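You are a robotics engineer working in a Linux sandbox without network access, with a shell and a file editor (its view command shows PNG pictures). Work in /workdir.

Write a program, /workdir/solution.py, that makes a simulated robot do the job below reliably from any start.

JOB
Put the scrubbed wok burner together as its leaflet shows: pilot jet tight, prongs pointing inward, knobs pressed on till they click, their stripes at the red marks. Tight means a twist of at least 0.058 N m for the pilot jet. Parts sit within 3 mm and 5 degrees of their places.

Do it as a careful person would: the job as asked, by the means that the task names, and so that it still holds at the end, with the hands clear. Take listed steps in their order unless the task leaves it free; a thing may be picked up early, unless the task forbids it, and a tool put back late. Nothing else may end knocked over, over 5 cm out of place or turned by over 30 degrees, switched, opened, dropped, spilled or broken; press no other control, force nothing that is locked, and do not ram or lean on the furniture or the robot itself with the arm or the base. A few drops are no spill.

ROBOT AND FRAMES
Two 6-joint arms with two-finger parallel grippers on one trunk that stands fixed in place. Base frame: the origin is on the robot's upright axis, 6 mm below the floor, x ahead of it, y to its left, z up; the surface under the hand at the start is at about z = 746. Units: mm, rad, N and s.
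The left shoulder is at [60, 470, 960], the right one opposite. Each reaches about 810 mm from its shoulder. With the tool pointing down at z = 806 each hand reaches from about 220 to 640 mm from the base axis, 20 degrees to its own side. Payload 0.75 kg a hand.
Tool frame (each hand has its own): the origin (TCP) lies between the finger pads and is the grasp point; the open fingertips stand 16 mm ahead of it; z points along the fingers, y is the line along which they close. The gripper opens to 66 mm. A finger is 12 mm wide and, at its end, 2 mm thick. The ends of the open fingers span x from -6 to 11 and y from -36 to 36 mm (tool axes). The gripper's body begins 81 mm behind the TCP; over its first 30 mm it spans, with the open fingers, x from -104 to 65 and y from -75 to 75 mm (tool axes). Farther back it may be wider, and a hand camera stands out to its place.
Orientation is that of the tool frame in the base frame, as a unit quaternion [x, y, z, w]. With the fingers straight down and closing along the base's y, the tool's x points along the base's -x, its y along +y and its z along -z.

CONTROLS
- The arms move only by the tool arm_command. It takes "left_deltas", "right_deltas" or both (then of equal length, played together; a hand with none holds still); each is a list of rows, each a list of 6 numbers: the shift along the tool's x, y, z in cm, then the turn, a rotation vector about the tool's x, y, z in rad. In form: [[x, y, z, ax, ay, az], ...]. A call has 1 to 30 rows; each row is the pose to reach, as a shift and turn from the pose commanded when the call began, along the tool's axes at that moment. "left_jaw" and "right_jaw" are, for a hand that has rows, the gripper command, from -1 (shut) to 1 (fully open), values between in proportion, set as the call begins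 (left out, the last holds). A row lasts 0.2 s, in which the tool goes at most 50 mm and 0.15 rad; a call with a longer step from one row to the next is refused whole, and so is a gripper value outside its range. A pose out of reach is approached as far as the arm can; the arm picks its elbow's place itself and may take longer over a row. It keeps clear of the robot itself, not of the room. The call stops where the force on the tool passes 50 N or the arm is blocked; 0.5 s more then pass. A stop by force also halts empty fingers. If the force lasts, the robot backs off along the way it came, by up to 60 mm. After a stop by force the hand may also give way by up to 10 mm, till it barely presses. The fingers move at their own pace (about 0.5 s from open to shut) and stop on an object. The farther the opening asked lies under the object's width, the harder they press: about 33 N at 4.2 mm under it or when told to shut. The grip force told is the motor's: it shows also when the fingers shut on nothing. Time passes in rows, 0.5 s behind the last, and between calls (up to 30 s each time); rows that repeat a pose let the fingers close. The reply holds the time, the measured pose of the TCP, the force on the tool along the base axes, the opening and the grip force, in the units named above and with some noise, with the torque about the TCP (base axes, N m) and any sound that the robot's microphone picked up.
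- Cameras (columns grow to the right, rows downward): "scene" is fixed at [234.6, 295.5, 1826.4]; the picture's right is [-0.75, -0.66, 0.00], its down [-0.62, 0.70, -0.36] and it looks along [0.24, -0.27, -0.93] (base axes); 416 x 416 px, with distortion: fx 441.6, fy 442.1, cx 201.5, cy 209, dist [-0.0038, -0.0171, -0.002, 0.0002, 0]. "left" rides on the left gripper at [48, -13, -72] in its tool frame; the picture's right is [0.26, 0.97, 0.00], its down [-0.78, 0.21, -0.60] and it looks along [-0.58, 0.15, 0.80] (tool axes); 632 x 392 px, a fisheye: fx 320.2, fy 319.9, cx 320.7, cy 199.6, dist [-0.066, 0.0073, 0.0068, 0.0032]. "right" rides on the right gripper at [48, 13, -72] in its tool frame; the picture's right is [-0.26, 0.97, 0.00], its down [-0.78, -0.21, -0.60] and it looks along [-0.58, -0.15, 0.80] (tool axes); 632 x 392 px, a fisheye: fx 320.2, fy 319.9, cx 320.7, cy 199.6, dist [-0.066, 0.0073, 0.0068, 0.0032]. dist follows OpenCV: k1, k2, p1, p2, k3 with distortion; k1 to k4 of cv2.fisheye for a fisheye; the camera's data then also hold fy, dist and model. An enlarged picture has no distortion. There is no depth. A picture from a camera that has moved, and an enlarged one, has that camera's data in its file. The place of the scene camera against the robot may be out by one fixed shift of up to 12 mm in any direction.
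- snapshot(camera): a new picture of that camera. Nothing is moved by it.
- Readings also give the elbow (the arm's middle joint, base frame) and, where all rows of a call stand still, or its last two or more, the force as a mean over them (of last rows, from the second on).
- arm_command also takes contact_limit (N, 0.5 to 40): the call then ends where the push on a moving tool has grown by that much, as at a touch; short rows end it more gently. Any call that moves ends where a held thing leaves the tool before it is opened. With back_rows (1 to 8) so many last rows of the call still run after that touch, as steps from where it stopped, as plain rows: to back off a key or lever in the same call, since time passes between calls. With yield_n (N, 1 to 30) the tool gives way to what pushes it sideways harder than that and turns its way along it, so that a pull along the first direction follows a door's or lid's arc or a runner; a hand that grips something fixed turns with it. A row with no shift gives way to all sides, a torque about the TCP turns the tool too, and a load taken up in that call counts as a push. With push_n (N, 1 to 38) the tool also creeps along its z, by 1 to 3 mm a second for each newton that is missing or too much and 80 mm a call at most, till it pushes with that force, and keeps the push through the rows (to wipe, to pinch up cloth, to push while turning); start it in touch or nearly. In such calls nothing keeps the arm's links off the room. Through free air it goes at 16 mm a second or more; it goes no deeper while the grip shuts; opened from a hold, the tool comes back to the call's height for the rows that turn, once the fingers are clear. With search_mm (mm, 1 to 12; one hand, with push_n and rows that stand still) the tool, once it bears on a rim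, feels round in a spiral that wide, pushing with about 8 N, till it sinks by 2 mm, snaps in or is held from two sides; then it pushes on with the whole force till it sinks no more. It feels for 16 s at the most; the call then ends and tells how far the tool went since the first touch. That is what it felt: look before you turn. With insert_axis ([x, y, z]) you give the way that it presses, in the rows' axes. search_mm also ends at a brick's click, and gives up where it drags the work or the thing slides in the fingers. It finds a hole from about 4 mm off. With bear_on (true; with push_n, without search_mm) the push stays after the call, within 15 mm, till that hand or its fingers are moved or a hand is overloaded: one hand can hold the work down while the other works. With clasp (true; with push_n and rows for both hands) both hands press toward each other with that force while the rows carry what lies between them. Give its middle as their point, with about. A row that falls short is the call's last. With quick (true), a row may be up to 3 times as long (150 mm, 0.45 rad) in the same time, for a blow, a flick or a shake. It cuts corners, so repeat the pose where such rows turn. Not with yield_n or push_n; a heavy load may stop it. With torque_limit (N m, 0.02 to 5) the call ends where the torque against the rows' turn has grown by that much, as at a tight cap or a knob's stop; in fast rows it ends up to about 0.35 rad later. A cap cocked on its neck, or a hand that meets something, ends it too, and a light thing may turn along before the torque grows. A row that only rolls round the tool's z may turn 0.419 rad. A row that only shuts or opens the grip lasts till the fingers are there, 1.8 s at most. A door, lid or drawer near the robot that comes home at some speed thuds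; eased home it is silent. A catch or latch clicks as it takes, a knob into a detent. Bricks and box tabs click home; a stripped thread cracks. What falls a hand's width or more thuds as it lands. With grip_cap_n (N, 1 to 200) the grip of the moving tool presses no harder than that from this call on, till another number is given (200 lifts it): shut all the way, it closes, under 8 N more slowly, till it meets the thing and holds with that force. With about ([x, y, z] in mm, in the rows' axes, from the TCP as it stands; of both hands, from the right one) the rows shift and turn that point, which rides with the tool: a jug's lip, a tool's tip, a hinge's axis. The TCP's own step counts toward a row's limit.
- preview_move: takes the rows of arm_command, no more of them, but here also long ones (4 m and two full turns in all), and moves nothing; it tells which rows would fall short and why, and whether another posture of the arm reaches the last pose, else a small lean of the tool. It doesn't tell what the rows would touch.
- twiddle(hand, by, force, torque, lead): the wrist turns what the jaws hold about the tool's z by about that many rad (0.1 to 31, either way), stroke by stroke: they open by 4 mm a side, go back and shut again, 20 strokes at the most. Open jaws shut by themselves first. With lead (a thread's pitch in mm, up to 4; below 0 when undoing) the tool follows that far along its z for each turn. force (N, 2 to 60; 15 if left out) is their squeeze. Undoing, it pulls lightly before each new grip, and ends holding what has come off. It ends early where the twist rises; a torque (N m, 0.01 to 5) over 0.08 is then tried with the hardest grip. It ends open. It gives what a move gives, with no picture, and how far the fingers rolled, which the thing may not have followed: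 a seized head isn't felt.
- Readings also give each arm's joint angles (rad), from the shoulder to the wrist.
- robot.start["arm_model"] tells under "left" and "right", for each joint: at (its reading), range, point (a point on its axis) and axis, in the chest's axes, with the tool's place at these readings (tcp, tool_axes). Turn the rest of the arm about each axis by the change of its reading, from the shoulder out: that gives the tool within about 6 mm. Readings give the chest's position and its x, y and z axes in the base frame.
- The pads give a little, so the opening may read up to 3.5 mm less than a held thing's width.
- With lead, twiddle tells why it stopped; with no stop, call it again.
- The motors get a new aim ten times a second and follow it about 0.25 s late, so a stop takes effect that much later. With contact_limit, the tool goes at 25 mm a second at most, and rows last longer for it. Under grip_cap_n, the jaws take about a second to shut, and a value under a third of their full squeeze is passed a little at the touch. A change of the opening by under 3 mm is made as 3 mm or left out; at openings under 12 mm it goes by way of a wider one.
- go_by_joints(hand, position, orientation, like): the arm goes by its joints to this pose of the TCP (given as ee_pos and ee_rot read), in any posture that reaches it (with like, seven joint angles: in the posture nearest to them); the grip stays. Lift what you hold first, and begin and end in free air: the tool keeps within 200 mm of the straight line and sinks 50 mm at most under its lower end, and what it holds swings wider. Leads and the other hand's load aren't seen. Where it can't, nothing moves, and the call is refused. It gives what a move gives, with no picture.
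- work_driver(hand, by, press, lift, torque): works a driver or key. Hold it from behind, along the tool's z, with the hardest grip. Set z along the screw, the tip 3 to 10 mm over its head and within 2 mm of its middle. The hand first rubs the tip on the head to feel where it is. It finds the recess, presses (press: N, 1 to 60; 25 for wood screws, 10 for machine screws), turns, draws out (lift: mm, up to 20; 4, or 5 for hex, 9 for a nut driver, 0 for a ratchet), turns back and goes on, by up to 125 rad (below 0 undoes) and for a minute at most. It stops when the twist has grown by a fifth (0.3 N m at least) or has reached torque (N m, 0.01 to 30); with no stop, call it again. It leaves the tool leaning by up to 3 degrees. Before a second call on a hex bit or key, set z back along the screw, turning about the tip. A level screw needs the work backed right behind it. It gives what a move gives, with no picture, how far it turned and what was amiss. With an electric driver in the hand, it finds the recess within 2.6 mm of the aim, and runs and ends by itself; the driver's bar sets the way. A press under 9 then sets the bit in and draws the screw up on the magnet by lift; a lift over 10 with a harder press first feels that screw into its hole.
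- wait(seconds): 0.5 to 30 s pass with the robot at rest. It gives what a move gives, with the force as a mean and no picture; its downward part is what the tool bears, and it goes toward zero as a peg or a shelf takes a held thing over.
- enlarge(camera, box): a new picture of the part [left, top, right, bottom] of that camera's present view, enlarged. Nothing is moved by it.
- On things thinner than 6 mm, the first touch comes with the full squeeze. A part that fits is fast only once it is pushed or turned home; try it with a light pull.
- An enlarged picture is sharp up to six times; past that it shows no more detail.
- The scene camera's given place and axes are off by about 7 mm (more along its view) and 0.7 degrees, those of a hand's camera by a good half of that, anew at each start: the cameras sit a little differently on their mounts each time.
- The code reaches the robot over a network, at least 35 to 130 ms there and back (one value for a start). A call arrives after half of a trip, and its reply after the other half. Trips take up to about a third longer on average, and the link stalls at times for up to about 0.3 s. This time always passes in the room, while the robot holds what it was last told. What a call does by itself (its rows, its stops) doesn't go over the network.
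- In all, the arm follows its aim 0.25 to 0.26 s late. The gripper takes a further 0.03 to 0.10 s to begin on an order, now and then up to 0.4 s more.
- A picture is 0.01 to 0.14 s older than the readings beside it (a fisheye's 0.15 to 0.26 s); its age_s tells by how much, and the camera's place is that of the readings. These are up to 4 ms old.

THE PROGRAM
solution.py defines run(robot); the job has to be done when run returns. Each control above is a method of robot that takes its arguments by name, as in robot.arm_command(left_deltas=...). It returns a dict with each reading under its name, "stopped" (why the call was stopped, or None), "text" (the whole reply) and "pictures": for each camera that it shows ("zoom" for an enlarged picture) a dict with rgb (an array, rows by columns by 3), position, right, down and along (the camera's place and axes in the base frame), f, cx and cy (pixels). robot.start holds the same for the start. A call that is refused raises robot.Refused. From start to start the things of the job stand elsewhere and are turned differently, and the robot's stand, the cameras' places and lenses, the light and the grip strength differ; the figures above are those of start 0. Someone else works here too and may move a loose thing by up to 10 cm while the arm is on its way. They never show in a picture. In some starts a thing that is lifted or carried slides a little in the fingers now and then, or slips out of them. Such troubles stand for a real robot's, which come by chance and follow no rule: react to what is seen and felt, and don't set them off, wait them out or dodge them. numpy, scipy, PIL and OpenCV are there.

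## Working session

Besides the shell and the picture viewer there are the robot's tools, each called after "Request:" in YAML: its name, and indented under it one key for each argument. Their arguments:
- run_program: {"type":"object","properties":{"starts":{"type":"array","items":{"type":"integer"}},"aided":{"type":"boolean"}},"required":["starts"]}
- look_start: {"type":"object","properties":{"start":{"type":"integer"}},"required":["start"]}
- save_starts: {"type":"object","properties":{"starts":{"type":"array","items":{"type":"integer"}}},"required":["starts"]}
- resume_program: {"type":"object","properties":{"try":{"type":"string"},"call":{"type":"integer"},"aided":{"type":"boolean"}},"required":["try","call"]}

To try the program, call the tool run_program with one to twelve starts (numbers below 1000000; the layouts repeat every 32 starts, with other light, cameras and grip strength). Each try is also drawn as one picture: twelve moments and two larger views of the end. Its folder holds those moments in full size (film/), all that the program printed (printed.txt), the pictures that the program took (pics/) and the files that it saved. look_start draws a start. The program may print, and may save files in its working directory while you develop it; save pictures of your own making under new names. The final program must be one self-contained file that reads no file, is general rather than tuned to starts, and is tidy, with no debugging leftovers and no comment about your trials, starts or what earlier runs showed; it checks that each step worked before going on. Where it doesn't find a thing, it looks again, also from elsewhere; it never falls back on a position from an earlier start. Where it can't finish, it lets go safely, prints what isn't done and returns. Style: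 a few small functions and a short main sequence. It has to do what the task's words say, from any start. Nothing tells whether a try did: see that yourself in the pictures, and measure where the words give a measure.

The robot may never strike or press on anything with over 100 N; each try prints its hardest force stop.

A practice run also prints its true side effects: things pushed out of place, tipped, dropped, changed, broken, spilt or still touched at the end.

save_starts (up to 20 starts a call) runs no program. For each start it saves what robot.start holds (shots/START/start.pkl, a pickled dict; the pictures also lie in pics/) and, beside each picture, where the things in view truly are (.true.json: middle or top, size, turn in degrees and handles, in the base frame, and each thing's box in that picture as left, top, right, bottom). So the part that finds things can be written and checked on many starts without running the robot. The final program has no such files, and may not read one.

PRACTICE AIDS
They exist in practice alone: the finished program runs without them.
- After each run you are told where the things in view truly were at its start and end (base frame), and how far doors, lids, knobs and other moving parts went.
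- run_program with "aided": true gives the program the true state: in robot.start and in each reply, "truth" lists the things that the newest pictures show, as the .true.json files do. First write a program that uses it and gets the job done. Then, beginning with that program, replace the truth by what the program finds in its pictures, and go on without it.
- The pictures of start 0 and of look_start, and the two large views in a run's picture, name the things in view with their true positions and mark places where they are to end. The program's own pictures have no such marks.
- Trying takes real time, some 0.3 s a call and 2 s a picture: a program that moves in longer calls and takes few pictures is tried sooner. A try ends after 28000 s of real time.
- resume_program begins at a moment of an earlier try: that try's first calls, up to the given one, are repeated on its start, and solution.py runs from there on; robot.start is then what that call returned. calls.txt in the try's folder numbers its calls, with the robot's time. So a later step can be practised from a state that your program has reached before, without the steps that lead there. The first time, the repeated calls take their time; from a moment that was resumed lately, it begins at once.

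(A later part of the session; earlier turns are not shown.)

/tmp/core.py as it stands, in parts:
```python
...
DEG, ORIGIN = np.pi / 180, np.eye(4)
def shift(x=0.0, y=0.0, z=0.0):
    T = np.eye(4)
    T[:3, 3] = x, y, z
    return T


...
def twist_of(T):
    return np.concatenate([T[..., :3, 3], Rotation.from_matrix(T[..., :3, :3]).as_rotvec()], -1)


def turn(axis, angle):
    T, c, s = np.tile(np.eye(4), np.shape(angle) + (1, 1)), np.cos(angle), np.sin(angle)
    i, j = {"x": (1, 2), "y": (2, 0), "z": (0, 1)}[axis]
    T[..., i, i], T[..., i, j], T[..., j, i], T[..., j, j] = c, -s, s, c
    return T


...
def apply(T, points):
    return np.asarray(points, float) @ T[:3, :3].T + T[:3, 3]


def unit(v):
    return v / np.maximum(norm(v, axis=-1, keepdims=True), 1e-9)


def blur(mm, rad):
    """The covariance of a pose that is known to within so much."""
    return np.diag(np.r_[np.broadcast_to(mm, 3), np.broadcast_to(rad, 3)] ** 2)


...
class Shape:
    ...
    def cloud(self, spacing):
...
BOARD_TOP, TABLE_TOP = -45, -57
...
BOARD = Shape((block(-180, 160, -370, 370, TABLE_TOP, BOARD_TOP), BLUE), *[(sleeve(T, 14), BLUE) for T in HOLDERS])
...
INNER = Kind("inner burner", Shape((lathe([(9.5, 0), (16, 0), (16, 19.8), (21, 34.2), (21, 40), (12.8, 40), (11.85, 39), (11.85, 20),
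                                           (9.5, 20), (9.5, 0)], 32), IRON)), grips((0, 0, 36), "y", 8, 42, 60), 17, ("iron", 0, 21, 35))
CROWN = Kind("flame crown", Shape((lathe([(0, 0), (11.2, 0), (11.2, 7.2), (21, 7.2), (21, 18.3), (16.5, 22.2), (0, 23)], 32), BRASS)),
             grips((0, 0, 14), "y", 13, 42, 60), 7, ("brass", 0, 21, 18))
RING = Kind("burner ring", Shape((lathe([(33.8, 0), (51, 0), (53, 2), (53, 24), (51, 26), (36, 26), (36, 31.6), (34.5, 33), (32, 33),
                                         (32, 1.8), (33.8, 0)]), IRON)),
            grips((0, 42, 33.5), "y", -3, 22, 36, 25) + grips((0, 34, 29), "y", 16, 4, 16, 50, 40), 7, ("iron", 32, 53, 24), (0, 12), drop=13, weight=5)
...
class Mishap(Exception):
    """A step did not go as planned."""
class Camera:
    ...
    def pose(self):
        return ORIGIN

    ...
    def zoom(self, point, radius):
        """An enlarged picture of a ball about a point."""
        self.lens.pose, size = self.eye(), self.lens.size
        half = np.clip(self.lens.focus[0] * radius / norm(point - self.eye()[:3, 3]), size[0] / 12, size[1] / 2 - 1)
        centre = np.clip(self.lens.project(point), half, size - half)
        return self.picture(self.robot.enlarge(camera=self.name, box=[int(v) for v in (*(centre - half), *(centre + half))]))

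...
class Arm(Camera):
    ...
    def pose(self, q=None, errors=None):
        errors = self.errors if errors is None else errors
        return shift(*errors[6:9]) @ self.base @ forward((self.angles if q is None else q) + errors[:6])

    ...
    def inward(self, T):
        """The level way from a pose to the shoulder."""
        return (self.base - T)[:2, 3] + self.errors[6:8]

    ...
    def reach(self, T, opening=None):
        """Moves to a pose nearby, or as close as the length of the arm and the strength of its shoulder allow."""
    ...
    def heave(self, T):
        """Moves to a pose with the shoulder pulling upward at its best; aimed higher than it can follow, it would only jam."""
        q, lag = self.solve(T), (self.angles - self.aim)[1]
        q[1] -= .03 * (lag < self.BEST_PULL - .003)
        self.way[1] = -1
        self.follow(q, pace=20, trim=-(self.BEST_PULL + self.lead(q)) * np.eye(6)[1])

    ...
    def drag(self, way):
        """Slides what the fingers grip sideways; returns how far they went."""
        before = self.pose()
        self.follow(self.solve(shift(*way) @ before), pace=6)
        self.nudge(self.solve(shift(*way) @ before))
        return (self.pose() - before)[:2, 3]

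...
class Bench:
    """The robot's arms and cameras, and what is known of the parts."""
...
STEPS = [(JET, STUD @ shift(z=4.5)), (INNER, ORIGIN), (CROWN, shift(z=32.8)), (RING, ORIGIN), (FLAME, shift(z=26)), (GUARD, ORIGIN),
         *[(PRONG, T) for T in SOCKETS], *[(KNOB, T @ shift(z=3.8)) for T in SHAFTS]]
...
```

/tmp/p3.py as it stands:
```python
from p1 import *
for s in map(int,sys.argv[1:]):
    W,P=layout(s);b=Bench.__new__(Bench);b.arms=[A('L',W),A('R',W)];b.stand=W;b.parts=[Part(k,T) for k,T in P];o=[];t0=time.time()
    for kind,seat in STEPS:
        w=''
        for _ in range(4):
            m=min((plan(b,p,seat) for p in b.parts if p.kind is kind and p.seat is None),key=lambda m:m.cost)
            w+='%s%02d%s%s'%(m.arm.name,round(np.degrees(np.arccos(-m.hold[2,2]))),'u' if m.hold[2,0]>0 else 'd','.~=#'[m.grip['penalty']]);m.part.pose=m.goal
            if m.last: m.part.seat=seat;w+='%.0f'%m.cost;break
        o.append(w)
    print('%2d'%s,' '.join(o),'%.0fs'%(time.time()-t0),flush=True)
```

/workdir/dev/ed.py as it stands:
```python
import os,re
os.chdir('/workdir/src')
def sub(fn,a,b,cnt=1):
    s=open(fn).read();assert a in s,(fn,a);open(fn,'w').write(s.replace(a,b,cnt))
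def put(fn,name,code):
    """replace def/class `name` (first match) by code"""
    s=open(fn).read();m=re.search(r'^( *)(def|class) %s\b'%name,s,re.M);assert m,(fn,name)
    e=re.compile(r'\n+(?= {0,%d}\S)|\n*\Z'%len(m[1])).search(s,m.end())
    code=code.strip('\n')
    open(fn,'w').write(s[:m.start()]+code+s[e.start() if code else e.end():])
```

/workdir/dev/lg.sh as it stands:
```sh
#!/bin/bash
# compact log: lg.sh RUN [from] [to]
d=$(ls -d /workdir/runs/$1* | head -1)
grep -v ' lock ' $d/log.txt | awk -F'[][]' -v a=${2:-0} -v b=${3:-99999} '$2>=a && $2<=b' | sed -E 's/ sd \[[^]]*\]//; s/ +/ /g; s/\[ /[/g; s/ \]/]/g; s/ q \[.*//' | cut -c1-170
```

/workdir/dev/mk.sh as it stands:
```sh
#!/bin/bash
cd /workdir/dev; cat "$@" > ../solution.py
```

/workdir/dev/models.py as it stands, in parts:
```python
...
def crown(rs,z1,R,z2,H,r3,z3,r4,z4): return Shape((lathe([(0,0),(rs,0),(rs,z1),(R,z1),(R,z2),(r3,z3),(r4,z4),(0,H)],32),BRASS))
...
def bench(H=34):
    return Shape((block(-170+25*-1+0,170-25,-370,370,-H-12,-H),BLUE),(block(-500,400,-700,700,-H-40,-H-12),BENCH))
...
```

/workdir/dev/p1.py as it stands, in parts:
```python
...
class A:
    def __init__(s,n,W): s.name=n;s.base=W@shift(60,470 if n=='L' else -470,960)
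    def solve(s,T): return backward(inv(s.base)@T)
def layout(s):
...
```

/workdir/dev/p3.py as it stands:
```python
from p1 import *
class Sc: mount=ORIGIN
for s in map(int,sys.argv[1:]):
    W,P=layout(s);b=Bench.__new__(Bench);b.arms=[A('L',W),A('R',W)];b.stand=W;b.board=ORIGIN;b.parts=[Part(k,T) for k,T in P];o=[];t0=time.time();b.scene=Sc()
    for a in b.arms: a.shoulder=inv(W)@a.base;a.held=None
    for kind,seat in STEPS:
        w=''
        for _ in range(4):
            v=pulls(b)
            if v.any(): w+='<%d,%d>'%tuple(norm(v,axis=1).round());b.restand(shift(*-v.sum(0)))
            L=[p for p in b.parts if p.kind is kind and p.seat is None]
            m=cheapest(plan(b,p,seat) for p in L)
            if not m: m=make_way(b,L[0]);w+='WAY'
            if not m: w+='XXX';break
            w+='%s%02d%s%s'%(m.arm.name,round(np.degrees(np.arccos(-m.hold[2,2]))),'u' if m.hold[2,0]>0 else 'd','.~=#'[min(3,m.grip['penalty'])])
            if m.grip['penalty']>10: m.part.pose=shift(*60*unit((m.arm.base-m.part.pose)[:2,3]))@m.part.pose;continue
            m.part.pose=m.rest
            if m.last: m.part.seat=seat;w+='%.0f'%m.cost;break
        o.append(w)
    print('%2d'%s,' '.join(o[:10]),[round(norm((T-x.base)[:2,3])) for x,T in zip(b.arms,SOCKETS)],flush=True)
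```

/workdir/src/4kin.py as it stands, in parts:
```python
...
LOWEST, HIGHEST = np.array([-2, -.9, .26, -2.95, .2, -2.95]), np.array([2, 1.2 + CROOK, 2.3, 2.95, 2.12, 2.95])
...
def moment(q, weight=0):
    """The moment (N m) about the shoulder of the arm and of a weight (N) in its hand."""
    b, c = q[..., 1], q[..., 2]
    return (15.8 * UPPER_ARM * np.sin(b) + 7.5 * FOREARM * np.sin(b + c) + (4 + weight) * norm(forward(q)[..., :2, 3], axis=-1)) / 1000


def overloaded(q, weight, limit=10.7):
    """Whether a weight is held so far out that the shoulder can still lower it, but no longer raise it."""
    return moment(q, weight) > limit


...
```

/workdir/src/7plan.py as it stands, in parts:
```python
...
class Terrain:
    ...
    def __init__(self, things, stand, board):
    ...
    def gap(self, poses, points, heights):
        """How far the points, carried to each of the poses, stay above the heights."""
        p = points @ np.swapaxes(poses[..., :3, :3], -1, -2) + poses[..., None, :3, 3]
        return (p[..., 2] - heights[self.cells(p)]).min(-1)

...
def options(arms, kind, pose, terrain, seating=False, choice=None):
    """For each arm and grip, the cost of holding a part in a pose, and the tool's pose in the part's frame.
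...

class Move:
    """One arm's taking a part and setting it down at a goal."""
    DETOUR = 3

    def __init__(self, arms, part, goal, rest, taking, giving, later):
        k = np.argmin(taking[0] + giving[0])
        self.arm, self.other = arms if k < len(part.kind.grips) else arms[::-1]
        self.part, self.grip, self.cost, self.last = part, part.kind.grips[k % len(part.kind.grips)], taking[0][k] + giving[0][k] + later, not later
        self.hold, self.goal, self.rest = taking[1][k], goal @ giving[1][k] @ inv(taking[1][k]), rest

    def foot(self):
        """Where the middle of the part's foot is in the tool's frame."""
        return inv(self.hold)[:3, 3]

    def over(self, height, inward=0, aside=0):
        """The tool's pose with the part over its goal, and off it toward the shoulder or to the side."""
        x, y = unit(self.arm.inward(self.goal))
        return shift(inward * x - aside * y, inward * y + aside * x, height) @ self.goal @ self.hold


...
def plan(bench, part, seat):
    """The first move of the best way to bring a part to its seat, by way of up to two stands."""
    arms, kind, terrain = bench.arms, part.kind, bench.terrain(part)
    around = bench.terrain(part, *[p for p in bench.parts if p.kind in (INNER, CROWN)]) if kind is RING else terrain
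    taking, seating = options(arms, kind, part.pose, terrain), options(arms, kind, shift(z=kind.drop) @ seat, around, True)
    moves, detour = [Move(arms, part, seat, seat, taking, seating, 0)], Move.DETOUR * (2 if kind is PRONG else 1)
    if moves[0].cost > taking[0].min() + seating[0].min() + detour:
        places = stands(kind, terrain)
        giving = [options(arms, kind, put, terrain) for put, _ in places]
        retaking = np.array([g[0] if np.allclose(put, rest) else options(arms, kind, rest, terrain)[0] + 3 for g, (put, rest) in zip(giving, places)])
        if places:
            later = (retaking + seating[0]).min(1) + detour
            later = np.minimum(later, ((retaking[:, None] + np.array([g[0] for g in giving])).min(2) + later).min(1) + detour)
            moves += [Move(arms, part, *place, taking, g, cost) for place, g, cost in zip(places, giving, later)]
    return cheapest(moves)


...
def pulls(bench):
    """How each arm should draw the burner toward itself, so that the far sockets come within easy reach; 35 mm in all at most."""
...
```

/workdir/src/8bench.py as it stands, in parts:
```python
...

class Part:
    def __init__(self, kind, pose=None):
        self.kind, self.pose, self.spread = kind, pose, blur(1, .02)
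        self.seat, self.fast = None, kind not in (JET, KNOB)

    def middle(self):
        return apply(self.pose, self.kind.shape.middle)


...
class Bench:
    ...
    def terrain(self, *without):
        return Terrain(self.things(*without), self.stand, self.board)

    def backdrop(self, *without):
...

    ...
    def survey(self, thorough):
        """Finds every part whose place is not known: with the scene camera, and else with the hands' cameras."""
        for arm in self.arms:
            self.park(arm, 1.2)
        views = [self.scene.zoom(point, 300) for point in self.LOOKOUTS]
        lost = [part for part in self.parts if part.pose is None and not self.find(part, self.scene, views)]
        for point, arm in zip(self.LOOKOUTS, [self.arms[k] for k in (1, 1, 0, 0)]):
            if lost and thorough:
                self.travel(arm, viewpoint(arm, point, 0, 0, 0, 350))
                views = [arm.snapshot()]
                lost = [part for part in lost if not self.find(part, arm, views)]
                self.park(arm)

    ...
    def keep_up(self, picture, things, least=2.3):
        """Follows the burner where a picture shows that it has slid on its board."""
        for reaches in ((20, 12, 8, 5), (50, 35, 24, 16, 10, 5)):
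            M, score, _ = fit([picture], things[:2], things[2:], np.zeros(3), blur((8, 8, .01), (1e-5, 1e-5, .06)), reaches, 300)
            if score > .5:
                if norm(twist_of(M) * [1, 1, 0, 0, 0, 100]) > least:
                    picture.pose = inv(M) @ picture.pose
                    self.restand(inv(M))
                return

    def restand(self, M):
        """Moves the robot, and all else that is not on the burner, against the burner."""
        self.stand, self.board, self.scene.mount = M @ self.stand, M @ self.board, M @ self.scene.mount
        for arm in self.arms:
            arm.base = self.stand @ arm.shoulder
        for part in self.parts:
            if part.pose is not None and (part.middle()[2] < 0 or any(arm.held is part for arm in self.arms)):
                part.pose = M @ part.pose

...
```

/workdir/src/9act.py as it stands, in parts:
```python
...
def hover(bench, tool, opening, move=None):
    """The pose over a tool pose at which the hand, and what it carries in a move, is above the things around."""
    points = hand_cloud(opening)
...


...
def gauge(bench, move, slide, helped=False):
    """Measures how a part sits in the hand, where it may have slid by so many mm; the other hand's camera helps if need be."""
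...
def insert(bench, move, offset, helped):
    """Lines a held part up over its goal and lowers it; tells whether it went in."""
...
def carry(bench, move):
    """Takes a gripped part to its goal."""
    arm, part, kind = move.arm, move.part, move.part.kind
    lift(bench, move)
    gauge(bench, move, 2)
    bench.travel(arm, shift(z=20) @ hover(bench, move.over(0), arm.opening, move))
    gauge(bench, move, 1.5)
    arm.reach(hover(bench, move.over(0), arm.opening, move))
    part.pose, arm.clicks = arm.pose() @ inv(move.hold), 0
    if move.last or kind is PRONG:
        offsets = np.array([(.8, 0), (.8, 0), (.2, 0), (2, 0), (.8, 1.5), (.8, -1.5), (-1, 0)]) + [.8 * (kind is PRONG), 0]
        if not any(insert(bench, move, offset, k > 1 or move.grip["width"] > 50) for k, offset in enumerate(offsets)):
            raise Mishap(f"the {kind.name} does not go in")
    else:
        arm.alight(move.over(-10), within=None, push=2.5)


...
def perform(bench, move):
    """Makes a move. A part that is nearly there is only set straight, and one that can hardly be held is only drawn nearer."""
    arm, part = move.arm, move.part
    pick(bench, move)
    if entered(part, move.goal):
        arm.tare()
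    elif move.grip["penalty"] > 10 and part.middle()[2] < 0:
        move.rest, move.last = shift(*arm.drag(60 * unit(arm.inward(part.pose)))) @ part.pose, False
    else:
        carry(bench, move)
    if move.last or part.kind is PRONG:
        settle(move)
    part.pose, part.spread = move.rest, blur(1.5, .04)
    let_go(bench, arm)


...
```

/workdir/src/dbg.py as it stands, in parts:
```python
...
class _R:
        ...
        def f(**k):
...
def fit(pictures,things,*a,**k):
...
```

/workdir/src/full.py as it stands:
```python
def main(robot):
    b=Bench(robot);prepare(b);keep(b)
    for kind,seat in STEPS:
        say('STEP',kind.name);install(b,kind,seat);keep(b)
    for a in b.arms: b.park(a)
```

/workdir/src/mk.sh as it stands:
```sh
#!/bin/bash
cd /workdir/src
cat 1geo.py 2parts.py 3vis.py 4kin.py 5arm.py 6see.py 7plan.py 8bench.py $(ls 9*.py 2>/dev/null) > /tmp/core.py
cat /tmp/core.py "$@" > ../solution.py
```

```bash
cd /workdir && cat > /tmp/e.py <<'EOF'
import sys;sys.path.insert(0,'/workdir/dev')
from ed import *
sub('7plan.py','''        self.hold, self.goal, self.rest = taking[1][k], goal @ giving[1][k] @ inv(taking[1][k]), rest
''','''        self.hold, self.place, self.goal, self.rest = taking[1][k], place, place @ giving[1][k] @ inv(taking[1][k]), rest

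    def adapt(self, bench):
        """Turns the goal of a round part to suit the way it really sits in the hand."""
        (cost,), (hold,) = options([self.arm], self.part.kind, self.place, about_seat(bench, self.part), True, [dict(self.grip, pose=self.hold)])
        if np.isfinite(cost):
            self.goal = self.place @ hold @ inv(self.hold)
        elif self.arm.solve(self.over(0))[2] < LOWEST[2]:
            raise Mishap(f"the {self.part.kind.name} sits askew in the hand")
''')
sub('7plan.py','def __init__(self, arms, part, goal, rest,','def __init__(self, arms, part, place, rest,')
sub('7plan.py','''    around = bench.terrain(part, *[p for p in bench.parts if p.kind in (INNER, CROWN)]) if kind is RING else terrain
''','')
sub('7plan.py','shift(z=kind.drop) @ seat, around, True)','shift(z=kind.drop) @ seat, about_seat(bench, part), True)')
sub('7plan.py','''class Move:''','''def about_seat(bench, part):
    """The terrain that the fingers must clear at a part's seat; the one inside the burner ring may brush the crown."""
    return bench.terrain(part, *[p for p in bench.parts if part.kind is RING and p.kind in (INNER, CROWN)])


class Move:''')
sub('9act.py','''    gauge(bench, move, 2)
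''','''    gauge(bench, move, 2)
    if move.last and kind.round:
        move.adapt(bench)
''')
sub('8bench.py','''        views = [self.scene.zoom(point, 300) for point in self.LOOKOUTS]
''','''        self.keep_up(self.scene.zoom(np.array([-25, 0, 0]), 220), self.backdrop())
        views = [self.scene.zoom(point, 300) for point in self.LOOKOUTS]
        self.follow_board(views)
''')
sub('8bench.py','''    def restand(self, M):''','''    def follow_board(self, views):
        """Follows the board, with the parts on it, where some pictures show that it has slid on the table."""
        M, score, _ = fit(views, [(BOARD, self.board)], [t for t in self.backdrop() if t[0] is not BOARD], np.zeros(3), SLIDING, (24, 16, 10, 5, 3))
        if score > .4 and norm(twist_of(M) * [1, 1, 0, 0, 0, 300]) > 4:
            self.board = M @ self.board
            for part in self.parts:
                if part.pose is not None and BOARD_TOP < part.middle()[2] < 0:
                    part.pose, part.spread = M @ part.pose, part.spread + blur((3, 3, .1), .01)

    def restand(self, M):''')
sub('8bench.py','blur((8, 8, .01), (1e-5, 1e-5, .06)), reaches','SLIDING, reaches')
sub('8bench.py','''class Part:''','''SLIDING = blur((8, 8, .01), (1e-5, 1e-5, .06))


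class Part:''')
sub('../dev/p1.py','''    def solve(s,T)''','''    def inward(s,T): return (s.base-T)[:2,3]
    def solve(s,T)''')
EOF
python3 /tmp/e.py; src/mk.sh dbg.py full.py; cd dev; export OMP_NUM_THREADS=1; (python3 p3.py 27 31 6 30 9 > /tmp/a.txt 2>&1 &  python3 p3.py 0 1 2 13 20 > /tmp/b.txt 2>&1; wait); cat /tmp/a.txt /tmp/b.txt
```

```text
27 <19,19>R90u.R50u.4 R30u.1 R35u.1 R40u#R25u.0 R25u.2 L30u.R15u.-0 L40d.R25d=R50d~13 L40d.R25d=R35d=7 L40d.R25d=R10u=4 L40d.6 [810, 688]
31 <33,0>R70u.5 R30u.1 R40u.6 R25u.1 R25u.2 L30u.R20u.0 L25d.L55u=12 R30d=R35d=9 L55u=9 L25d.2 [742, 693]
 6 <26,12>R65u.4 R10u.L35u.1 R40u.L35u.1 R25u.L25u.1 R10u.L30u.3 L20u.1 L45u=6 L10d.L55d~16 L30d=5 L10d.1 [712, 742]
30 R55u.5 <0,33>R10u.L45u.3 R25u.L40u.2 R40u#R20u.L25u.2 R40u.5 L30u.2 L45u=7 L15d.R55u=10 L40d=7 L15d.1 [717, 751]
 9 <33,0>R95u.R55u.4 R50u.4 R20u.L35u.1 R15u.L25u.1 R40u.5 L20u.2 L45u=6 L10d.R55d=15 L35d=5 L15d.1 [717, 731]
 0 <33,0>R65u.4 R15u.L20u.0 R45d.L20u.0 R40u#R25u.L15u.0 R10u.L15u.2 L10u.-0 L25d=4 L40d~7 L25d=4 L00d.0 [649, 779]
 1 R50u.4 R35u.2 R35u.2 R20u.1 R35u.3 L25u.0 L40d=6 L10d.R45u=6 L35d=5 L10d.1 [700, 703]
 2 R90d#R60u.4 R35u.1 R35u.1 R25u.1 R30u.3 L30u.2 L45u=7 L15d.R45u=6 L40d=7 L15d.1 [724, 687]
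13 <12,26>R60u.4 R40u.4 R40u.3 R40u#R25u.2 R40u.4 L25u.0 L40d=7 L10d.R50u=8 L35d=6 L10d.1 [699, 730]
20 WAYR10u.R90d#R60u.4 R35u.1 R35u.1 R25u.1 R30u.3 L20u.0 L30d=5 L50d~11 L35d=6 L05d.0 [679, 701]
```

```bash
cd /workdir && cat > dev/p5.py <<'EOF'
from p1 import *
class Sc: mount=ORIGIN
for s in map(int,sys.argv[1:]):
    W,P=layout(s);b=Bench.__new__(Bench);b.arms=[A('L',W),A('R',W)];b.stand=W;b.board=ORIGIN;b.parts=[Part(k,T) for k,T in P];o=[];b.scene=Sc()
    for a in b.arms: a.shoulder=inv(W)@a.base;a.held=None
    for n,(kind,seat) in enumerate(STEPS[:6]):
        p=[p for p in b.parts if p.kind is kind][0];w=''
        for _ in range(3*(n>2)):
            v=pulls(b)
            if v.any(): b.restand(shift(*-v.sum(0)))
            m=plan(b,p,seat)
            if m.grip['penalty']>10: p.pose=shift(*60*unit((m.arm.base-p.pose)[:2,3]))@p.pose;w+='#';continue
            t=b.terrain(p);start=p.pose@m.hold;inward=np.r_[unit(m.arm.inward(start)),0];r=[]
            for a in (0,12,-12,24,-24,36,-36,48,-48):
                way=np.array([shift(*apply(turn('z',a*DEG),k*inward)) for k in range(0,300,5)])
                ok=np.cumprod(t.gap(way@p.pose,kind.shape.cloud(8),t.near)>-6).sum()
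                r.append((moment(m.arm.solve(way[max(ok-1,0)]@start),kind.weight),a,ok*5-5))
            w+='%s%02d%s M%.1f->%.1f(%d,%d)'%(m.arm.name,round(np.degrees(np.arccos(-m.hold[2,2]))),'' if m.last else '>',moment(m.arm.solve(start),kind.weight),*min(r));break
        p.pose=p.seat=seat;o.append('%-28s'%w)
    print('%2d'%s,' '.join(o[3:]),flush=True)
EOF
cd dev; export OMP_NUM_THREADS=1; (python3 p5.py $(seq 0 15) > /tmp/a.txt 2>&1 &  python3 p5.py $(seq 16 31) > /tmp/b.txt 2>&1; wait); cat /tmp/a.txt /tmp/b.txt
```

```text
 0 #R25> M12.3->6.4(12,295)     R10> M10.4->6.0(-24,295)     L10 M10.1->8.5(-12,85)      
 1 R20 M12.3->8.3(36,295)       R35 M8.2->3.5(0,285)         L25 M10.1->9.5(-36,40)      
 2 R25 M11.6->6.2(24,295)       R30 M9.9->5.7(-24,265)       L30 M10.1->8.6(-12,85)      
 3 R20 M12.1->7.7(36,295)       R25 M10.1->4.7(0,295)        L30 M10.1->8.6(-12,85)      
 4 R25 M12.6->6.8(12,295)       R35 M9.1->4.1(12,295)        L15 M10.0->9.5(-48,35)      
 5 R25 M12.3->6.4(12,295)       R35 M8.4->5.0(24,295)        L10 M8.4->7.4(-24,55)       
 6 R25 M12.5->9.4(48,295)       R45 M8.9->4.7(12,295)        L30 M10.1->9.4(12,35)       
 7 #R20 M12.4->9.3(48,295)      R35 M9.1->5.5(24,295)        L20 M9.1->7.5(-12,85)       
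 8 #R25 M12.3->12.3(-48,-5)     R35 M9.8->5.9(36,295)        L30 M10.2->8.9(0,70)        
 9 R25 M12.1->7.6(36,295)       R40 M9.5->4.4(12,295)        L25 M10.2->9.4(-48,60)      
10 R20> M12.5->6.7(12,295)      R10> M9.5->4.3(12,295)       L10 M10.0->8.5(-24,90)      
11 R15 M11.8->8.6(48,295)       R15 M7.7->2.9(0,260)         L35 M9.9->9.3(-36,45)       
12 R25 M11.8->5.8(12,295)       R40 M9.2->6.2(48,295)        L10 M10.1->8.6(-24,90)      
13 #R25 M12.1->7.6(36,295)      R35 M9.6->4.4(12,295)        L30 M10.1->9.1(0,55)        
14 R25> M12.4->6.5(12,295)      R10> M10.4->6.6(36,295)      L10 M9.9->9.3(24,35)        
15 R25 M12.1->6.1(0,295)        R35 M8.8->5.3(24,295)        L20 M9.7->8.2(-12,80)       
16 R25 M12.4->7.1(24,295)       R40 M9.1->6.2(48,295)        L25 M10.0->9.3(-36,45)      
17 R25> M12.6->6.9(12,295)      R10> M10.4->6.7(36,295)      L10 M10.1->8.6(-12,85)      
18 R20 M11.5->6.1(24,295)       R20 M9.6->5.2(24,295)        L35 M10.0->8.5(0,80)        
19 R20 M11.5->5.5(12,295)       R35 M8.1->3.9(12,295)        L25 M9.8->8.4(-12,80)       
20 R25 M12.2->9.0(48,295)       R30 M10.2->5.2(0,285)        L20 M8.7->7.5(12,65)        
21 R20 M11.7->5.6(0,295)        R25 M9.0->3.8(12,295)        L30 M9.9->8.7(-12,65)       
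22 R20 M12.2->6.9(24,295)       R35 M9.4->6.4(48,295)        L10 M9.9->8.3(-12,90)       
23 R25 M12.2->6.8(24,295)       R35 M9.7->5.2(12,290)        L15 M9.9->8.3(-12,85)       
24 R25> M12.9->8.6(36,295)      R10> M9.9->5.4(24,295)       L10 M10.0->8.9(-24,65)      
25 R20 M12.1->7.7(36,295)       R35 M8.2->3.9(12,295)        L25 M9.9->8.3(-12,85)       
26 R25 M12.7->8.4(36,295)       R35 M10.6->7.5(-48,295)      L10 M10.1->8.5(-12,85)      
27 #R25 M12.2->7.9(36,295)      R20 M9.6->6.8(48,295)        L35> M11.1->10.3(-24,50)    
28 #R25 M12.1->12.1(-48,0)      R35 M10.7->5.6(12,295)       L20 M9.7->8.1(-12,85)       
29 #R25> M12.7->12.7(-48,-5)    R10> M10.6->5.1(0,295)       L10 M10.2->9.5(24,40)       
30 #R20> M12.2->12.2(-48,-5)    R40 M10.1->8.5(-48,295)      L30 M9.7->8.7(24,55)        
31 R25 M12.6->6.8(12,295)       R20 M9.3->5.3(24,295)        L30> M10.2->8.9(-12,70)     
```

```bash
cd /workdir && cat > /tmp/e.py <<'EOF'
import sys;sys.path.insert(0,'/workdir/dev')
from ed import *
put('9act.py','lift','''
def runway(bench, move):
    """A step of 20 mm along the freest way by which a gripped part can be drawn inward until the shoulder can lift it."""
    arm, part, terrain = move.arm, move.part, bench.terrain(move.part)

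    def bumps(step):
        way = np.array([shift(*k * step) for k in range(15)])
        way = way[:1 + overloaded(arm.solve(way @ arm.pose()), part.kind.weight, 10.3).sum()]
        return (terrain.gap(way @ part.pose, part.kind.shape.cloud(8), terrain.near) < -6).sum()
    return min((apply(turn("z", a * DEG), [*20 * unit(arm.inward(arm.pose())), 0]) for a in (0, 12, -12, 24, -24, 36, -36, 48, -48)), key=bumps)


def lift(bench, move):
    """Raises a part over its neighbours; as long as the shoulder is too weak for that, the part is drawn inward."""
    arm, part, start, height = move.arm, move.part, move.arm.pose(), 0
    arm.held = part
    if part.kind.weight < 3 or part.middle()[2] > 0 or not overloaded(arm.angles, arm.load, 8.5):
        return arm.reach(hover(bench, shift(z=15) @ start, arm.opening, move))
    step = shift(*runway(bench, move))
    for _ in range(16):
        arm.heave(shift(z=height) @ start)
        before, height = height, (arm.pose() - start)[2, 3]
        if height > 22:
            break
        if height < before + 4:
            start = step @ start
''')
sub('9act.py','arm.drag(60 * unit(arm.inward(part.pose)))','arm.drag(3 * runway(bench, move))')
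EOF
python3 /tmp/e.py; src/mk.sh dbg.py full.py; cp -r src tmp/src_bak5
```

```text
(no output)
```

Request:
run_program:
  starts: [27,9,8,29,6,31,20,24]
  aided: true

```text
start 27: the program ran to its end; ended at 515 s after 422 calls; force stops 0; side effects: none; picture: runs/037_start27/film.png
truly, at the start (base frame, mm): inner burner middle [583.0, -271.0, 764.0], turned -93.0 degrees; flame crown middle [724.0, -293.0, 756.0], turned 63.0 degrees; burner ring middle [772.0, -422.0, 761.0], turned 86.0 degrees; flame ring middle [597.0, -364.0, 752.0], turned -4.0 degrees; wind guard middle [682.0, 146.0, 767.0], turned 74.0 degrees; wok prong middle [538.0, 233.0, 785.0], turned -93.0 degrees; wok prong middle [535.0, 181.0, 785.0], turned -93.0 degrees; wok prong middle [532.0, 129.0, 785.0], turned -93.0 degrees; wok prong middle [530.0, 77.0, 785.0], turned -93.0 degrees; pilot jet middle [443.0, -301.0, 740.0], turned -68.0 degrees; gas knob middle [489.0, -377.0, 759.0], turned 69.0 degrees; gas knob middle [416.0, -392.0, 747.0], turned -101.0 degrees; wok burner body middle [630.0, -108.0, 776.0], turned -93.0 degrees; burner board middle [637.0, -108.0, 745.0], turned -93.0 degrees
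truly, at the end (base frame, mm): inner burner middle [582.0, -271.0, 764.0], turned -93.0 degrees; flame crown middle [723.0, -294.0, 756.0], turned 63.0 degrees; burner ring middle [771.0, -423.0, 761.0], turned 86.0 degrees; flame ring middle [596.0, -364.0, 752.0], turned -4.0 degrees; wind guard middle [681.0, 145.0, 767.0], turned 74.0 degrees; wok prong middle [537.0, 232.0, 785.0], turned -93.0 degrees; wok prong middle [534.0, 180.0, 785.0], turned -93.0 degrees; wok prong middle [531.0, 128.0, 785.0], turned -93.0 degrees; wok prong middle [528.0, 76.0, 785.0], turned -93.0 degrees; pilot jet middle [440.0, -303.0, 739.0], turned -153.0 degrees; gas knob middle [349.0, -327.0, 747.0], turned 85.0 degrees; gas knob middle [360.0, -245.0, 747.0], turned -95.0 degrees; wok burner body middle [604.0, -104.0, 776.0], turned -94.0 degrees; burner board middle [636.0, -109.0, 745.0], turned -93.0 degrees; staff t-shirt middle [615.0, 426.0, 776.0], its own corners (two of the hem, then the upper outer ends) [[520.0, 422.0, 737.0], [627.0, 445.0, 734.0], [528.0, 301.0, 744.0], [549.0, 490.0, 733.0]], the middle of its top edge [724.0, 388.0, 737.0], 12% lying open
CRASH Mishap('the pilot jet cannot be put in')
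real 517 s

start 9: the program ran to its end; ended at 1697 s after 1234 calls; force stops 0; side effects: none; picture: runs/037_start9/film.png
truly, at the start (base frame, mm): inner burner middle [540.0, -154.0, 781.0], turned 16.0 degrees; flame crown middle [610.0, -137.0, 772.0], turned -164.0 degrees; burner ring middle [674.0, -284.0, 777.0], turned -97.0 degrees; flame ring middle [540.0, -268.0, 769.0], turned -97.0 degrees; wind guard middle [661.0, 243.0, 784.0], turned 169.0 degrees; wok prong middle [534.0, 362.0, 802.0], turned -97.0 degrees; wok prong middle [528.0, 311.0, 802.0], turned -97.0 degrees; wok prong middle [521.0, 259.0, 802.0], turned -97.0 degrees; wok prong middle [515.0, 208.0, 802.0], turned -97.0 degrees; pilot jet middle [393.0, -157.0, 756.0], turned -139.0 degrees; gas knob middle [397.0, -228.0, 771.0], turned 43.0 degrees; gas knob middle [379.0, -302.0, 764.0], turned -69.0 degrees; wok burner body middle [602.0, 17.0, 792.0], turned -97.0 degrees; burner board middle [610.0, 16.0, 762.0], turned -97.0 degrees
truly, at the end (base frame, mm): inner burner middle [592.0, 19.0, 826.0], turned 162.0 degrees; flame crown middle [592.0, 18.0, 849.0], turned 62.0 degrees; burner ring middle [592.0, 21.0, 822.0], turned -80.0 degrees; flame ring middle [592.0, 20.0, 840.0], turned -22.0 degrees; wind guard middle [591.0, 21.0, 829.0], turned -165.0 degrees; wok prong middle [528.0, -33.0, 847.0], turned -51.0 degrees; wok prong middle [656.0, 73.0, 847.0], turned 128.0 degrees; wok prong middle [559.0, 180.0, 767.0], turned 35.0 degrees; wok prong middle [645.0, -44.0, 847.0], turned 40.0 degrees; pilot jet middle [528.0, 26.0, 829.0], turned 46.0 degrees; gas knob middle [312.0, -196.0, 764.0], turned -94.0 degrees; gas knob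 middle [355.0, -212.0, 764.0], turned -124.0 degrees; wok burner body middle [575.0, 22.0, 792.0], turned -96.0 degrees; burner board middle [609.0, 16.0, 762.0], turned -97.0 degrees; wok burner leaflet middle [882.0, -17.0, 881.0], turned -97.0 degrees
CRASH Mishap('the wok prong cannot be put in')
real 1914 s

start 8: the program ran to its end; ended at 1608 s after 1097 calls; force stops 0; side effects: none; picture: runs/037_start8/film.png
truly, at the start (base frame, mm): inner burner middle [520.0, -137.0, 763.0], turned 120.0 degrees; flame crown middle [696.0, -161.0, 755.0], turned 90.0 degrees; burner ring middle [745.0, -261.0, 760.0], turned -8.0 degrees; flame ring middle [593.0, -264.0, 751.0], turned -87.0 degrees; wind guard middle [661.0, 291.0, 766.0], turned 92.0 degrees; wok prong middle [480.0, 356.0, 784.0], turned -87.0 degrees; wok prong middle [482.0, 304.0, 784.0], turned -87.0 degrees; wok prong middle [485.0, 252.0, 784.0], turned -87.0 degrees; wok prong middle [487.0, 200.0, 784.0], turned -87.0 degrees; pilot jet middle [422.0, -57.0, 739.0], turned -133.0 degrees; gas knob middle [415.0, -247.0, 746.0], turned 22.0 degrees; gas knob middle [463.0, -306.0, 758.0], turned -74.0 degrees; wok burner body middle [606.0, 27.0, 775.0], turned -87.0 degrees; burner board middle [613.0, 27.0, 744.0], turned -87.0 degrees
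truly, at the end (base frame, mm): inner burner middle [595.0, 24.0, 808.0], turned 79.0 degrees; flame crown middle [595.0, 25.0, 832.0], turned 144.0 degrees; burner ring middle [595.0, 24.0, 805.0], turned 77.0 degrees; flame ring middle [594.0, 23.0, 822.0], turned 1.0 degrees; wind guard middle [594.0, 24.0, 811.0], turned 126.0 degrees; wok prong middle [533.0, -32.0, 829.0], turned -46.0 degrees; wok prong middle [656.0, 82.0, 829.0], turned 133.0 degrees; wok prong middle [538.0, 86.0, 829.0], turned -137.0 degrees; wok prong middle [652.0, -35.0, 829.0], turned 43.0 degrees; pilot jet middle [531.0, 27.0, 811.0], turned -180.0 degrees; gas knob middle [465.0, 79.0, 807.0], turned -92.0 degrees; gas knob middle [462.0, -21.0, 807.0], turned -93.0 degrees; staff t-shirt middle [537.0, 557.0, 775.0], its own corners (two of the hem, then the upper outer ends) [[443.0, 543.0, 736.0], [546.0, 576.0, 733.0], [463.0, 424.0, 743.0], [464.0, 613.0, 732.0]], the middle of its top edge [649.0, 530.0, 736.0], 12% lying open
real 1899 s

start 29: the program ran to its end; ended at 1395 s after 994 calls; force stops 0; side effects: none; picture: runs/037_start29/film.png
truly, at the start (base frame, mm): inner burner middle [533.0, -39.0, 763.0], turned -84.0 degrees; flame crown middle [608.0, -66.0, 755.0], turned -143.0 degrees; burner ring middle [746.0, -208.0, 758.0], turned 174.0 degrees; flame ring middle [588.0, -197.0, 751.0], turned -155.0 degrees; wind guard middle [561.0, 424.0, 766.0], turned -173.0 degrees; wok prong middle [407.0, 450.0, 784.0], turned -84.0 degrees; wok prong middle [412.0, 399.0, 784.0], turned -84.0 degrees; wok prong middle [418.0, 347.0, 784.0], turned -84.0 degrees; wok prong middle [424.0, 295.0, 784.0], turned -84.0 degrees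; pilot jet middle [342.0, 11.0, 739.0], turned -42.0 degrees; gas knob middle [394.0, -112.0, 746.0], turned 98.0 degrees; gas knob middle [371.0, -174.0, 746.0], turned -17.0 degrees; wok burner body middle [552.0, 129.0, 775.0], turned -84.0 degrees; burner board middle [560.0, 130.0, 744.0], turned -84.0 degrees
truly, at the end (base frame, mm): inner burner middle [569.0, 130.0, 808.0], turned 47.0 degrees; flame crown middle [569.0, 129.0, 832.0], turned -43.0 degrees; burner ring middle [569.0, 132.0, 805.0], turned 144.0 degrees; flame ring middle [568.0, 133.0, 822.0], turned -103.0 degrees; wind guard middle [570.0, 133.0, 811.0], turned -145.0 degrees; wok prong middle [504.0, 183.0, 829.0], turned -130.0 degrees; wok prong middle [518.0, 66.0, 829.0], turned -39.0 degrees; wok prong middle [635.0, 78.0, 829.0], turned 52.0 degrees; wok prong middle [623.0, 196.0, 829.0], turned 142.0 degrees; pilot jet middle [506.0, 124.0, 811.0], turned -151.0 degrees; gas knob middle [434.0, 167.0, 807.0], turned -83.0 degrees; gas knob middle [445.0, 67.0, 807.0], turned -82.0 degrees; staff t-shirt middle [451.0, 654.0, 775.0], its own corners (two of the hem, then the upper outer ends) [[358.0, 635.0, 736.0], [460.0, 674.0, 733.0], [385.0, 517.0, 743.0], [376.0, 706.0, 732.0]], the middle of its top edge [565.0, 633.0, 736.0], 12% lying open
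real 1578 s

start 6: the program ran to its end; ended at 1563 s after 1119 calls; force stops 0; side effects: none; picture: runs/037_start6/film.png
truly, at the start (base frame, mm): inner burner middle [556.0, -119.0, 778.0], turned -96.0 degrees; flame crown middle [682.0, -117.0, 770.0], turned -179.0 degrees; burner ring middle [685.0, -229.0, 775.0], turned -176.0 degrees; flame ring middle [554.0, -245.0, 766.0], turned -96.0 degrees; wind guard middle [673.0, 307.0, 781.0], turned 14.0 degrees; wok prong middle [533.0, 385.0, 799.0], turned -96.0 degrees; wok prong middle [528.0, 334.0, 799.0], turned -96.0 degrees; wok prong middle [523.0, 282.0, 799.0], turned -96.0 degrees; wok prong middle [517.0, 230.0, 799.0], turned -96.0 degrees; pilot jet middle [508.0, -141.0, 766.0], turned 159.0 degrees; gas knob middle [363.0, -172.0, 761.0], turned -169.0 degrees; gas knob middle [405.0, -241.0, 768.0], turned 139.0 degrees; wok burner body middle [609.0, 41.0, 790.0], turned -96.0 degrees; burner board middle [617.0, 40.0, 759.0], turned -96.0 degrees
truly, at the end (base frame, mm): inner burner middle [595.0, 50.0, 823.0], turned 161.0 degrees; flame crown middle [595.0, 49.0, 847.0], turned 111.0 degrees; burner ring middle [596.0, 52.0, 820.0], turned -2.0 degrees; flame ring middle [596.0, 51.0, 837.0], turned -59.0 degrees; wind guard middle [594.0, 52.0, 826.0], turned -27.0 degrees; wok prong middle [543.0, 117.0, 844.0], turned -142.0 degrees; wok prong middle [661.0, 103.0, 844.0], turned 129.0 degrees; wok prong middle [530.0, -1.0, 844.0], turned -52.0 degrees; wok prong middle [647.0, -14.0, 844.0], turned 40.0 degrees; pilot jet middle [531.0, 59.0, 826.0], turned -149.0 degrees; gas knob middle [470.0, 116.0, 822.0], turned -96.0 degrees; gas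 knob middle [459.0, 17.0, 822.0], turned -96.0 degrees; staff t-shirt middle [618.0, 575.0, 790.0], its own corners (two of the hem, then the upper outer ends) [[523.0, 576.0, 751.0], [630.0, 593.0, 748.0], [525.0, 455.0, 758.0], [555.0, 642.0, 747.0]], the middle of its top edge [725.0, 532.0, 751.0], 12% lying open
real 1876 s

start 31: the program ran to its end; ended at 694 s after 487 calls; force stops 1, the hardest at 50 N; side effects: burner body was pushed out of place; burner flame is still touched; picture: runs/037_start31/film.png
truly, at the start (base frame, mm): inner burner middle [518.0, -234.0, 762.0], turned -143.0 degrees; flame crown middle [731.0, -220.0, 753.0], turned -158.0 degrees; burner ring middle [730.0, -415.0, 758.0], turned 94.0 degrees; flame ring middle [590.0, -338.0, 750.0], turned 4.0 degrees; wind guard middle [629.0, 162.0, 765.0], turned 79.0 degrees; wok prong middle [465.0, 253.0, 783.0], turned -87.0 degrees; wok prong middle [467.0, 201.0, 783.0], turned -87.0 degrees; wok prong middle [470.0, 149.0, 783.0], turned -87.0 degrees; wok prong middle [472.0, 98.0, 783.0], turned -87.0 degrees; pilot jet middle [452.0, -237.0, 749.0], turned -14.0 degrees; gas knob middle [390.0, -308.0, 745.0], turned -171.0 degrees; gas knob middle [401.0, -367.0, 745.0], turned 121.0 degrees; wok burner body middle [591.0, -76.0, 773.0], turned -87.0 degrees; burner board middle [599.0, -75.0, 743.0], turned -87.0 degrees
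truly, at the end (base frame, mm): inner burner middle [551.0, -114.0, 809.0], turned 28.0 degrees; flame crown middle [548.0, -118.0, 832.0], turned 180.0 degrees; burner ring middle [544.0, -124.0, 809.0], turned -34.0 degrees; flame ring middle [542.0, -127.0, 827.0], turned -33.0 degrees; wind guard middle [628.0, 162.0, 765.0], turned 79.0 degrees; wok prong middle [464.0, 253.0, 783.0], turned -87.0 degrees; wok prong middle [467.0, 201.0, 783.0], turned -87.0 degrees; wok prong middle [469.0, 149.0, 783.0], turned -87.0 degrees; wok prong middle [472.0, 97.0, 783.0], turned -87.0 degrees; pilot jet middle [490.0, -97.0, 810.0], turned 169.0 degrees; gas knob middle [390.0, -308.0, 745.0], turned -171.0 degrees; gas knob middle [401.0, -367.0, 745.0], turned 121.0 degrees; wok burner body middle [535.0, -108.0, 773.0], turned -103.0 degrees; burner board middle [598.0, -76.0, 743.0], turned -87.0 degrees; folded staff t-shirt middle [341.0, 703.0, 759.0], turned -86.0 degrees; folded staff t-shirt middle [336.0, 697.0, 740.0], turned -89.0 degrees
CUT
real 870 s

start 20: the program ran to its end; ended at 1297 s after 931 calls; force stops 0; side effects: none; picture: runs/037_start20/film.png
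truly, at the start (base frame, mm): inner burner middle [504.0, -147.0, 764.0], turned -113.0 degrees; flame crown middle [600.0, -195.0, 756.0], turned -121.0 degrees; burner ring middle [693.0, -311.0, 761.0], turned -157.0 degrees; flame ring middle [527.0, -356.0, 752.0], turned -154.0 degrees; wind guard middle [585.0, 296.0, 767.0], turned 177.0 degrees; wok prong middle [409.0, 339.0, 785.0], turned -87.0 degrees; wok prong middle [411.0, 287.0, 785.0], turned -87.0 degrees; wok prong middle [414.0, 235.0, 785.0], turned -87.0 degrees; wok prong middle [416.0, 183.0, 785.0], turned -87.0 degrees; pilot jet middle [447.0, -129.0, 752.0], turned -63.0 degrees; gas knob middle [342.0, -191.0, 747.0], turned -26.0 degrees; gas knob middle [370.0, -301.0, 754.0], turned 26.0 degrees; wok burner body middle [534.0, 9.0, 776.0], turned -87.0 degrees; burner board middle [541.0, 9.0, 745.0], turned -87.0 degrees
truly, at the end (base frame, mm): inner burner middle [551.0, 11.0, 809.0], turned 146.0 degrees; flame crown middle [551.0, 11.0, 833.0], turned -152.0 degrees; burner ring middle [551.0, 10.0, 806.0], turned -99.0 degrees; flame ring middle [552.0, 10.0, 823.0], turned -20.0 degrees; wind guard middle [552.0, 9.0, 812.0], turned 67.0 degrees; wok prong middle [495.0, -53.0, 830.0], turned -43.0 degrees; wok prong middle [490.0, 66.0, 830.0], turned -133.0 degrees; wok prong middle [613.0, -46.0, 830.0], turned 48.0 degrees; wok prong middle [607.0, 71.0, 830.0], turned 138.0 degrees; pilot jet middle [487.0, 7.0, 812.0], turned 132.0 degrees; gas knob middle [418.0, 54.0, 808.0], turned -87.0 degrees; gas knob middle [423.0, -46.0, 808.0], turned -86.0 degrees; staff t-shirt middle [466.0, 539.0, 776.0], its own corners (two of the hem, then the upper outer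 ends) [[373.0, 526.0, 737.0], [476.0, 559.0, 734.0], [392.0, 406.0, 744.0], [394.0, 596.0, 733.0]], the middle of its top edge [579.0, 511.0, 737.0], 12% lying open
real 1588 s

start 24: the program ran to its end; ended at 46 s after 33 calls; force stops 0; side effects: none; picture: runs/037_start24/film.png
truly, at the start (base frame, mm): inner burner middle [495.0, -64.0, 763.0], turned -87.0 degrees; flame crown middle [624.0, -58.0, 755.0], turned 56.0 degrees; burner ring middle [689.0, -193.0, 760.0], turned -176.0 degrees; flame ring middle [519.0, -236.0, 751.0], turned 97.0 degrees; wind guard middle [568.0, 360.0, 766.0], turned 168.0 degrees; wok prong middle [394.0, 431.0, 784.0], turned -87.0 degrees; wok prong middle [397.0, 379.0, 784.0], turned -87.0 degrees; wok prong middle [400.0, 327.0, 784.0], turned -87.0 degrees; wok prong middle [403.0, 275.0, 784.0], turned -87.0 degrees; pilot jet middle [342.0, -96.0, 739.0], turned 24.0 degrees; gas knob middle [336.0, -164.0, 746.0], turned -155.0 degrees; gas knob middle [355.0, -285.0, 746.0], turned -145.0 degrees; wok burner body middle [523.0, 103.0, 775.0], turned -87.0 degrees; burner board middle [531.0, 103.0, 744.0], turned -87.0 degrees
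truly, at the end (base frame, mm): inner burner middle [495.0, -64.0, 763.0], turned -87.0 degrees; flame crown middle [624.0, -58.0, 755.0], turned 56.0 degrees; burner ring middle [689.0, -193.0, 760.0], turned -176.0 degrees; flame ring middle [519.0, -236.0, 751.0], turned 97.0 degrees; wind guard middle [568.0, 360.0, 766.0], turned 168.0 degrees; wok prong middle [394.0, 431.0, 784.0], turned -87.0 degrees; wok prong middle [397.0, 379.0, 784.0], turned -87.0 degrees; wok prong middle [400.0, 327.0, 784.0], turned -87.0 degrees; wok prong middle [403.0, 275.0, 784.0], turned -87.0 degrees; pilot jet middle [342.0, -96.0, 739.0], turned 24.0 degrees; gas knob middle [336.0, -164.0, 746.0], turned -155.0 degrees; gas knob middle [355.0, -285.0, 746.0], turned -145.0 degrees; wok burner body middle [523.0, 103.0, 775.0], turned -87.0 degrees; burner board middle [531.0, 103.0, 744.0], turned -87.0 degrees; wok burner leaflet middle [804.0, 119.0, 864.0], turned -87.0 degrees; staff t-shirt middle [448.0, 632.0, 775.0], its own corners (two of the hem, then the upper outer ends) [[355.0, 617.0, 736.0], [458.0, 651.0, 733.0], [376.0, 498.0, 743.0], [376.0, 687.0, 732.0]], the middle of its top edge [561.0, 606.0, 736.0], 12% lying open
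CRASH Mishap('the left arm was stopped')
real 75 s
```

```bash
cd /workdir && python3 dev/br.py 037 | sed -E 's/\?{4,}/?../g'; dev/lg.sh 037_start24 28 40 | cut -c1-300
```

```text
6: |J@57 drag drag R65u !met_something@109 R65u+ T15 |I@259 R10u> L35u+ |C@334 R40u> L35u+ |R@413 R25u> L25u-+ |F@513 R10u> L30u+ |G@586 L20u+ |P@627 L45u=+ |P@675 L10d>+ L60d---+ R55d=+ |P@865 L30d=-+ |P@933 L10d--+ |K@1023 L40u+* |K@1072 R35u+* end@1117
8: |J@55 R65u-+ T17 |I@224 drag R10u> L40u+ |C@317 R45u+ |R@358 R45u# drag R25u !the_hand@410 !!_right_hand_out_of_reach_appro !was_stopped@424?.. R25u !the_hand@493?.. R25u+ |F@603 R40u+ |G@640 L30u+ |P@687 L45u=+ |P@736 L15d>-+ R50u=+ |P@845 L35d=+ |P@897 L15d+ |K@941 R10u> L10u--+* |K@1052 R15u+* end@1095
9: |J@55 drag R55u-+ T15 |I@233 R10u> L40u+ |C@319 R20u> drag L40u+ |R@414 R25u !the_hand@439 !!_right_hand_out_of_reach_appro !was_stopped@455?.. R25u !the_hand@492?.. L25u+ |F@601 R40u+ |G@636 L30u+ |P@679 L50u=+ |P@730 L15d>-+ R55u=+ |P@842 L40d=+ |P@894 L15d+? R5u> !!stopped_in_row_3_right_hand_th !was_stopped@972 R10u> !longer_there@982 R10u> R10u> R10u> R10u> R10u> R10u> R10u> R10u> R10u> R10u> R10u> !put_in@1234 CRASH end@1234
20: |J@55 R80d> R55u+ T15 |I@252 R35u+ |C@303 R35u+ |R@342 R25u+ |F@407 R30u+ |G@448 L20u+ |P@491 L35d=+ L35d= |P@561 L5d>+ R45u=+ |P@657 L35d=+ |P@717 L5d+ |K@765 R10u> L5u !longer_there@806? L10d-+* |K@885 R45u+* end@929
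24: !!_left_hand_out_of_reach_approa !was_stopped@33 CRASH end@33
27: |J@56 drag drag R10u> R10u> R10u> R10u> R10u> R10u> R10u> R10u> R10u> R10u> R10u> R10u> R10u> R10u> !put_in@422 CRASH end@422
29: |J@56 R55u-+ T15 |I@213 R15u> L15u+ |C@294 R25u> L15u+ |R@364 R45u#> drag R25u> L10u+ |F@479 R10u> L10u+ |G@553 L10u+ |P@593 L20d=+ |P@643 L40u---+ |P@741 L15d=+ |P@793 L0d+ |K@836 R10u> L10u+* |K@914 R10u> L10u+* end@992
31: |J@58 drag drag R85d> R50u+ T16 |I@281 R25u+ |C@323 R45d+ |R@359 R25u+ |F@402 R20u+ !!stopped_in_row_8_right_hand_th !was_stopped@439 !!stopped_in_row_9_right_hand_th !was_stopped@447 !!stopped_in_row_8_right_hand_th !was_stopped@455 !!stopped_in_row_6_right_hand_th !was_stopped@463 !!stopped_in_row_6_right_hand_th !was_stopped@471 !!stopped_in_row_6_right_hand_th !was_stopped@479 !!stopped_in_row_5_right_hand_th !was_stopped@487 end@487
[32] !! None ['left hand out of reach, approached as far as the arm can: row 10 (row 10: joint 6 at its end (1 is at the shoulder); short by 1.0 mm and 0.052 rad)']
[33] MISHAP the left arm was stopped
[33] KEPT
[33] CRASH Traceback (most recent call last):
[33] KEPT
```

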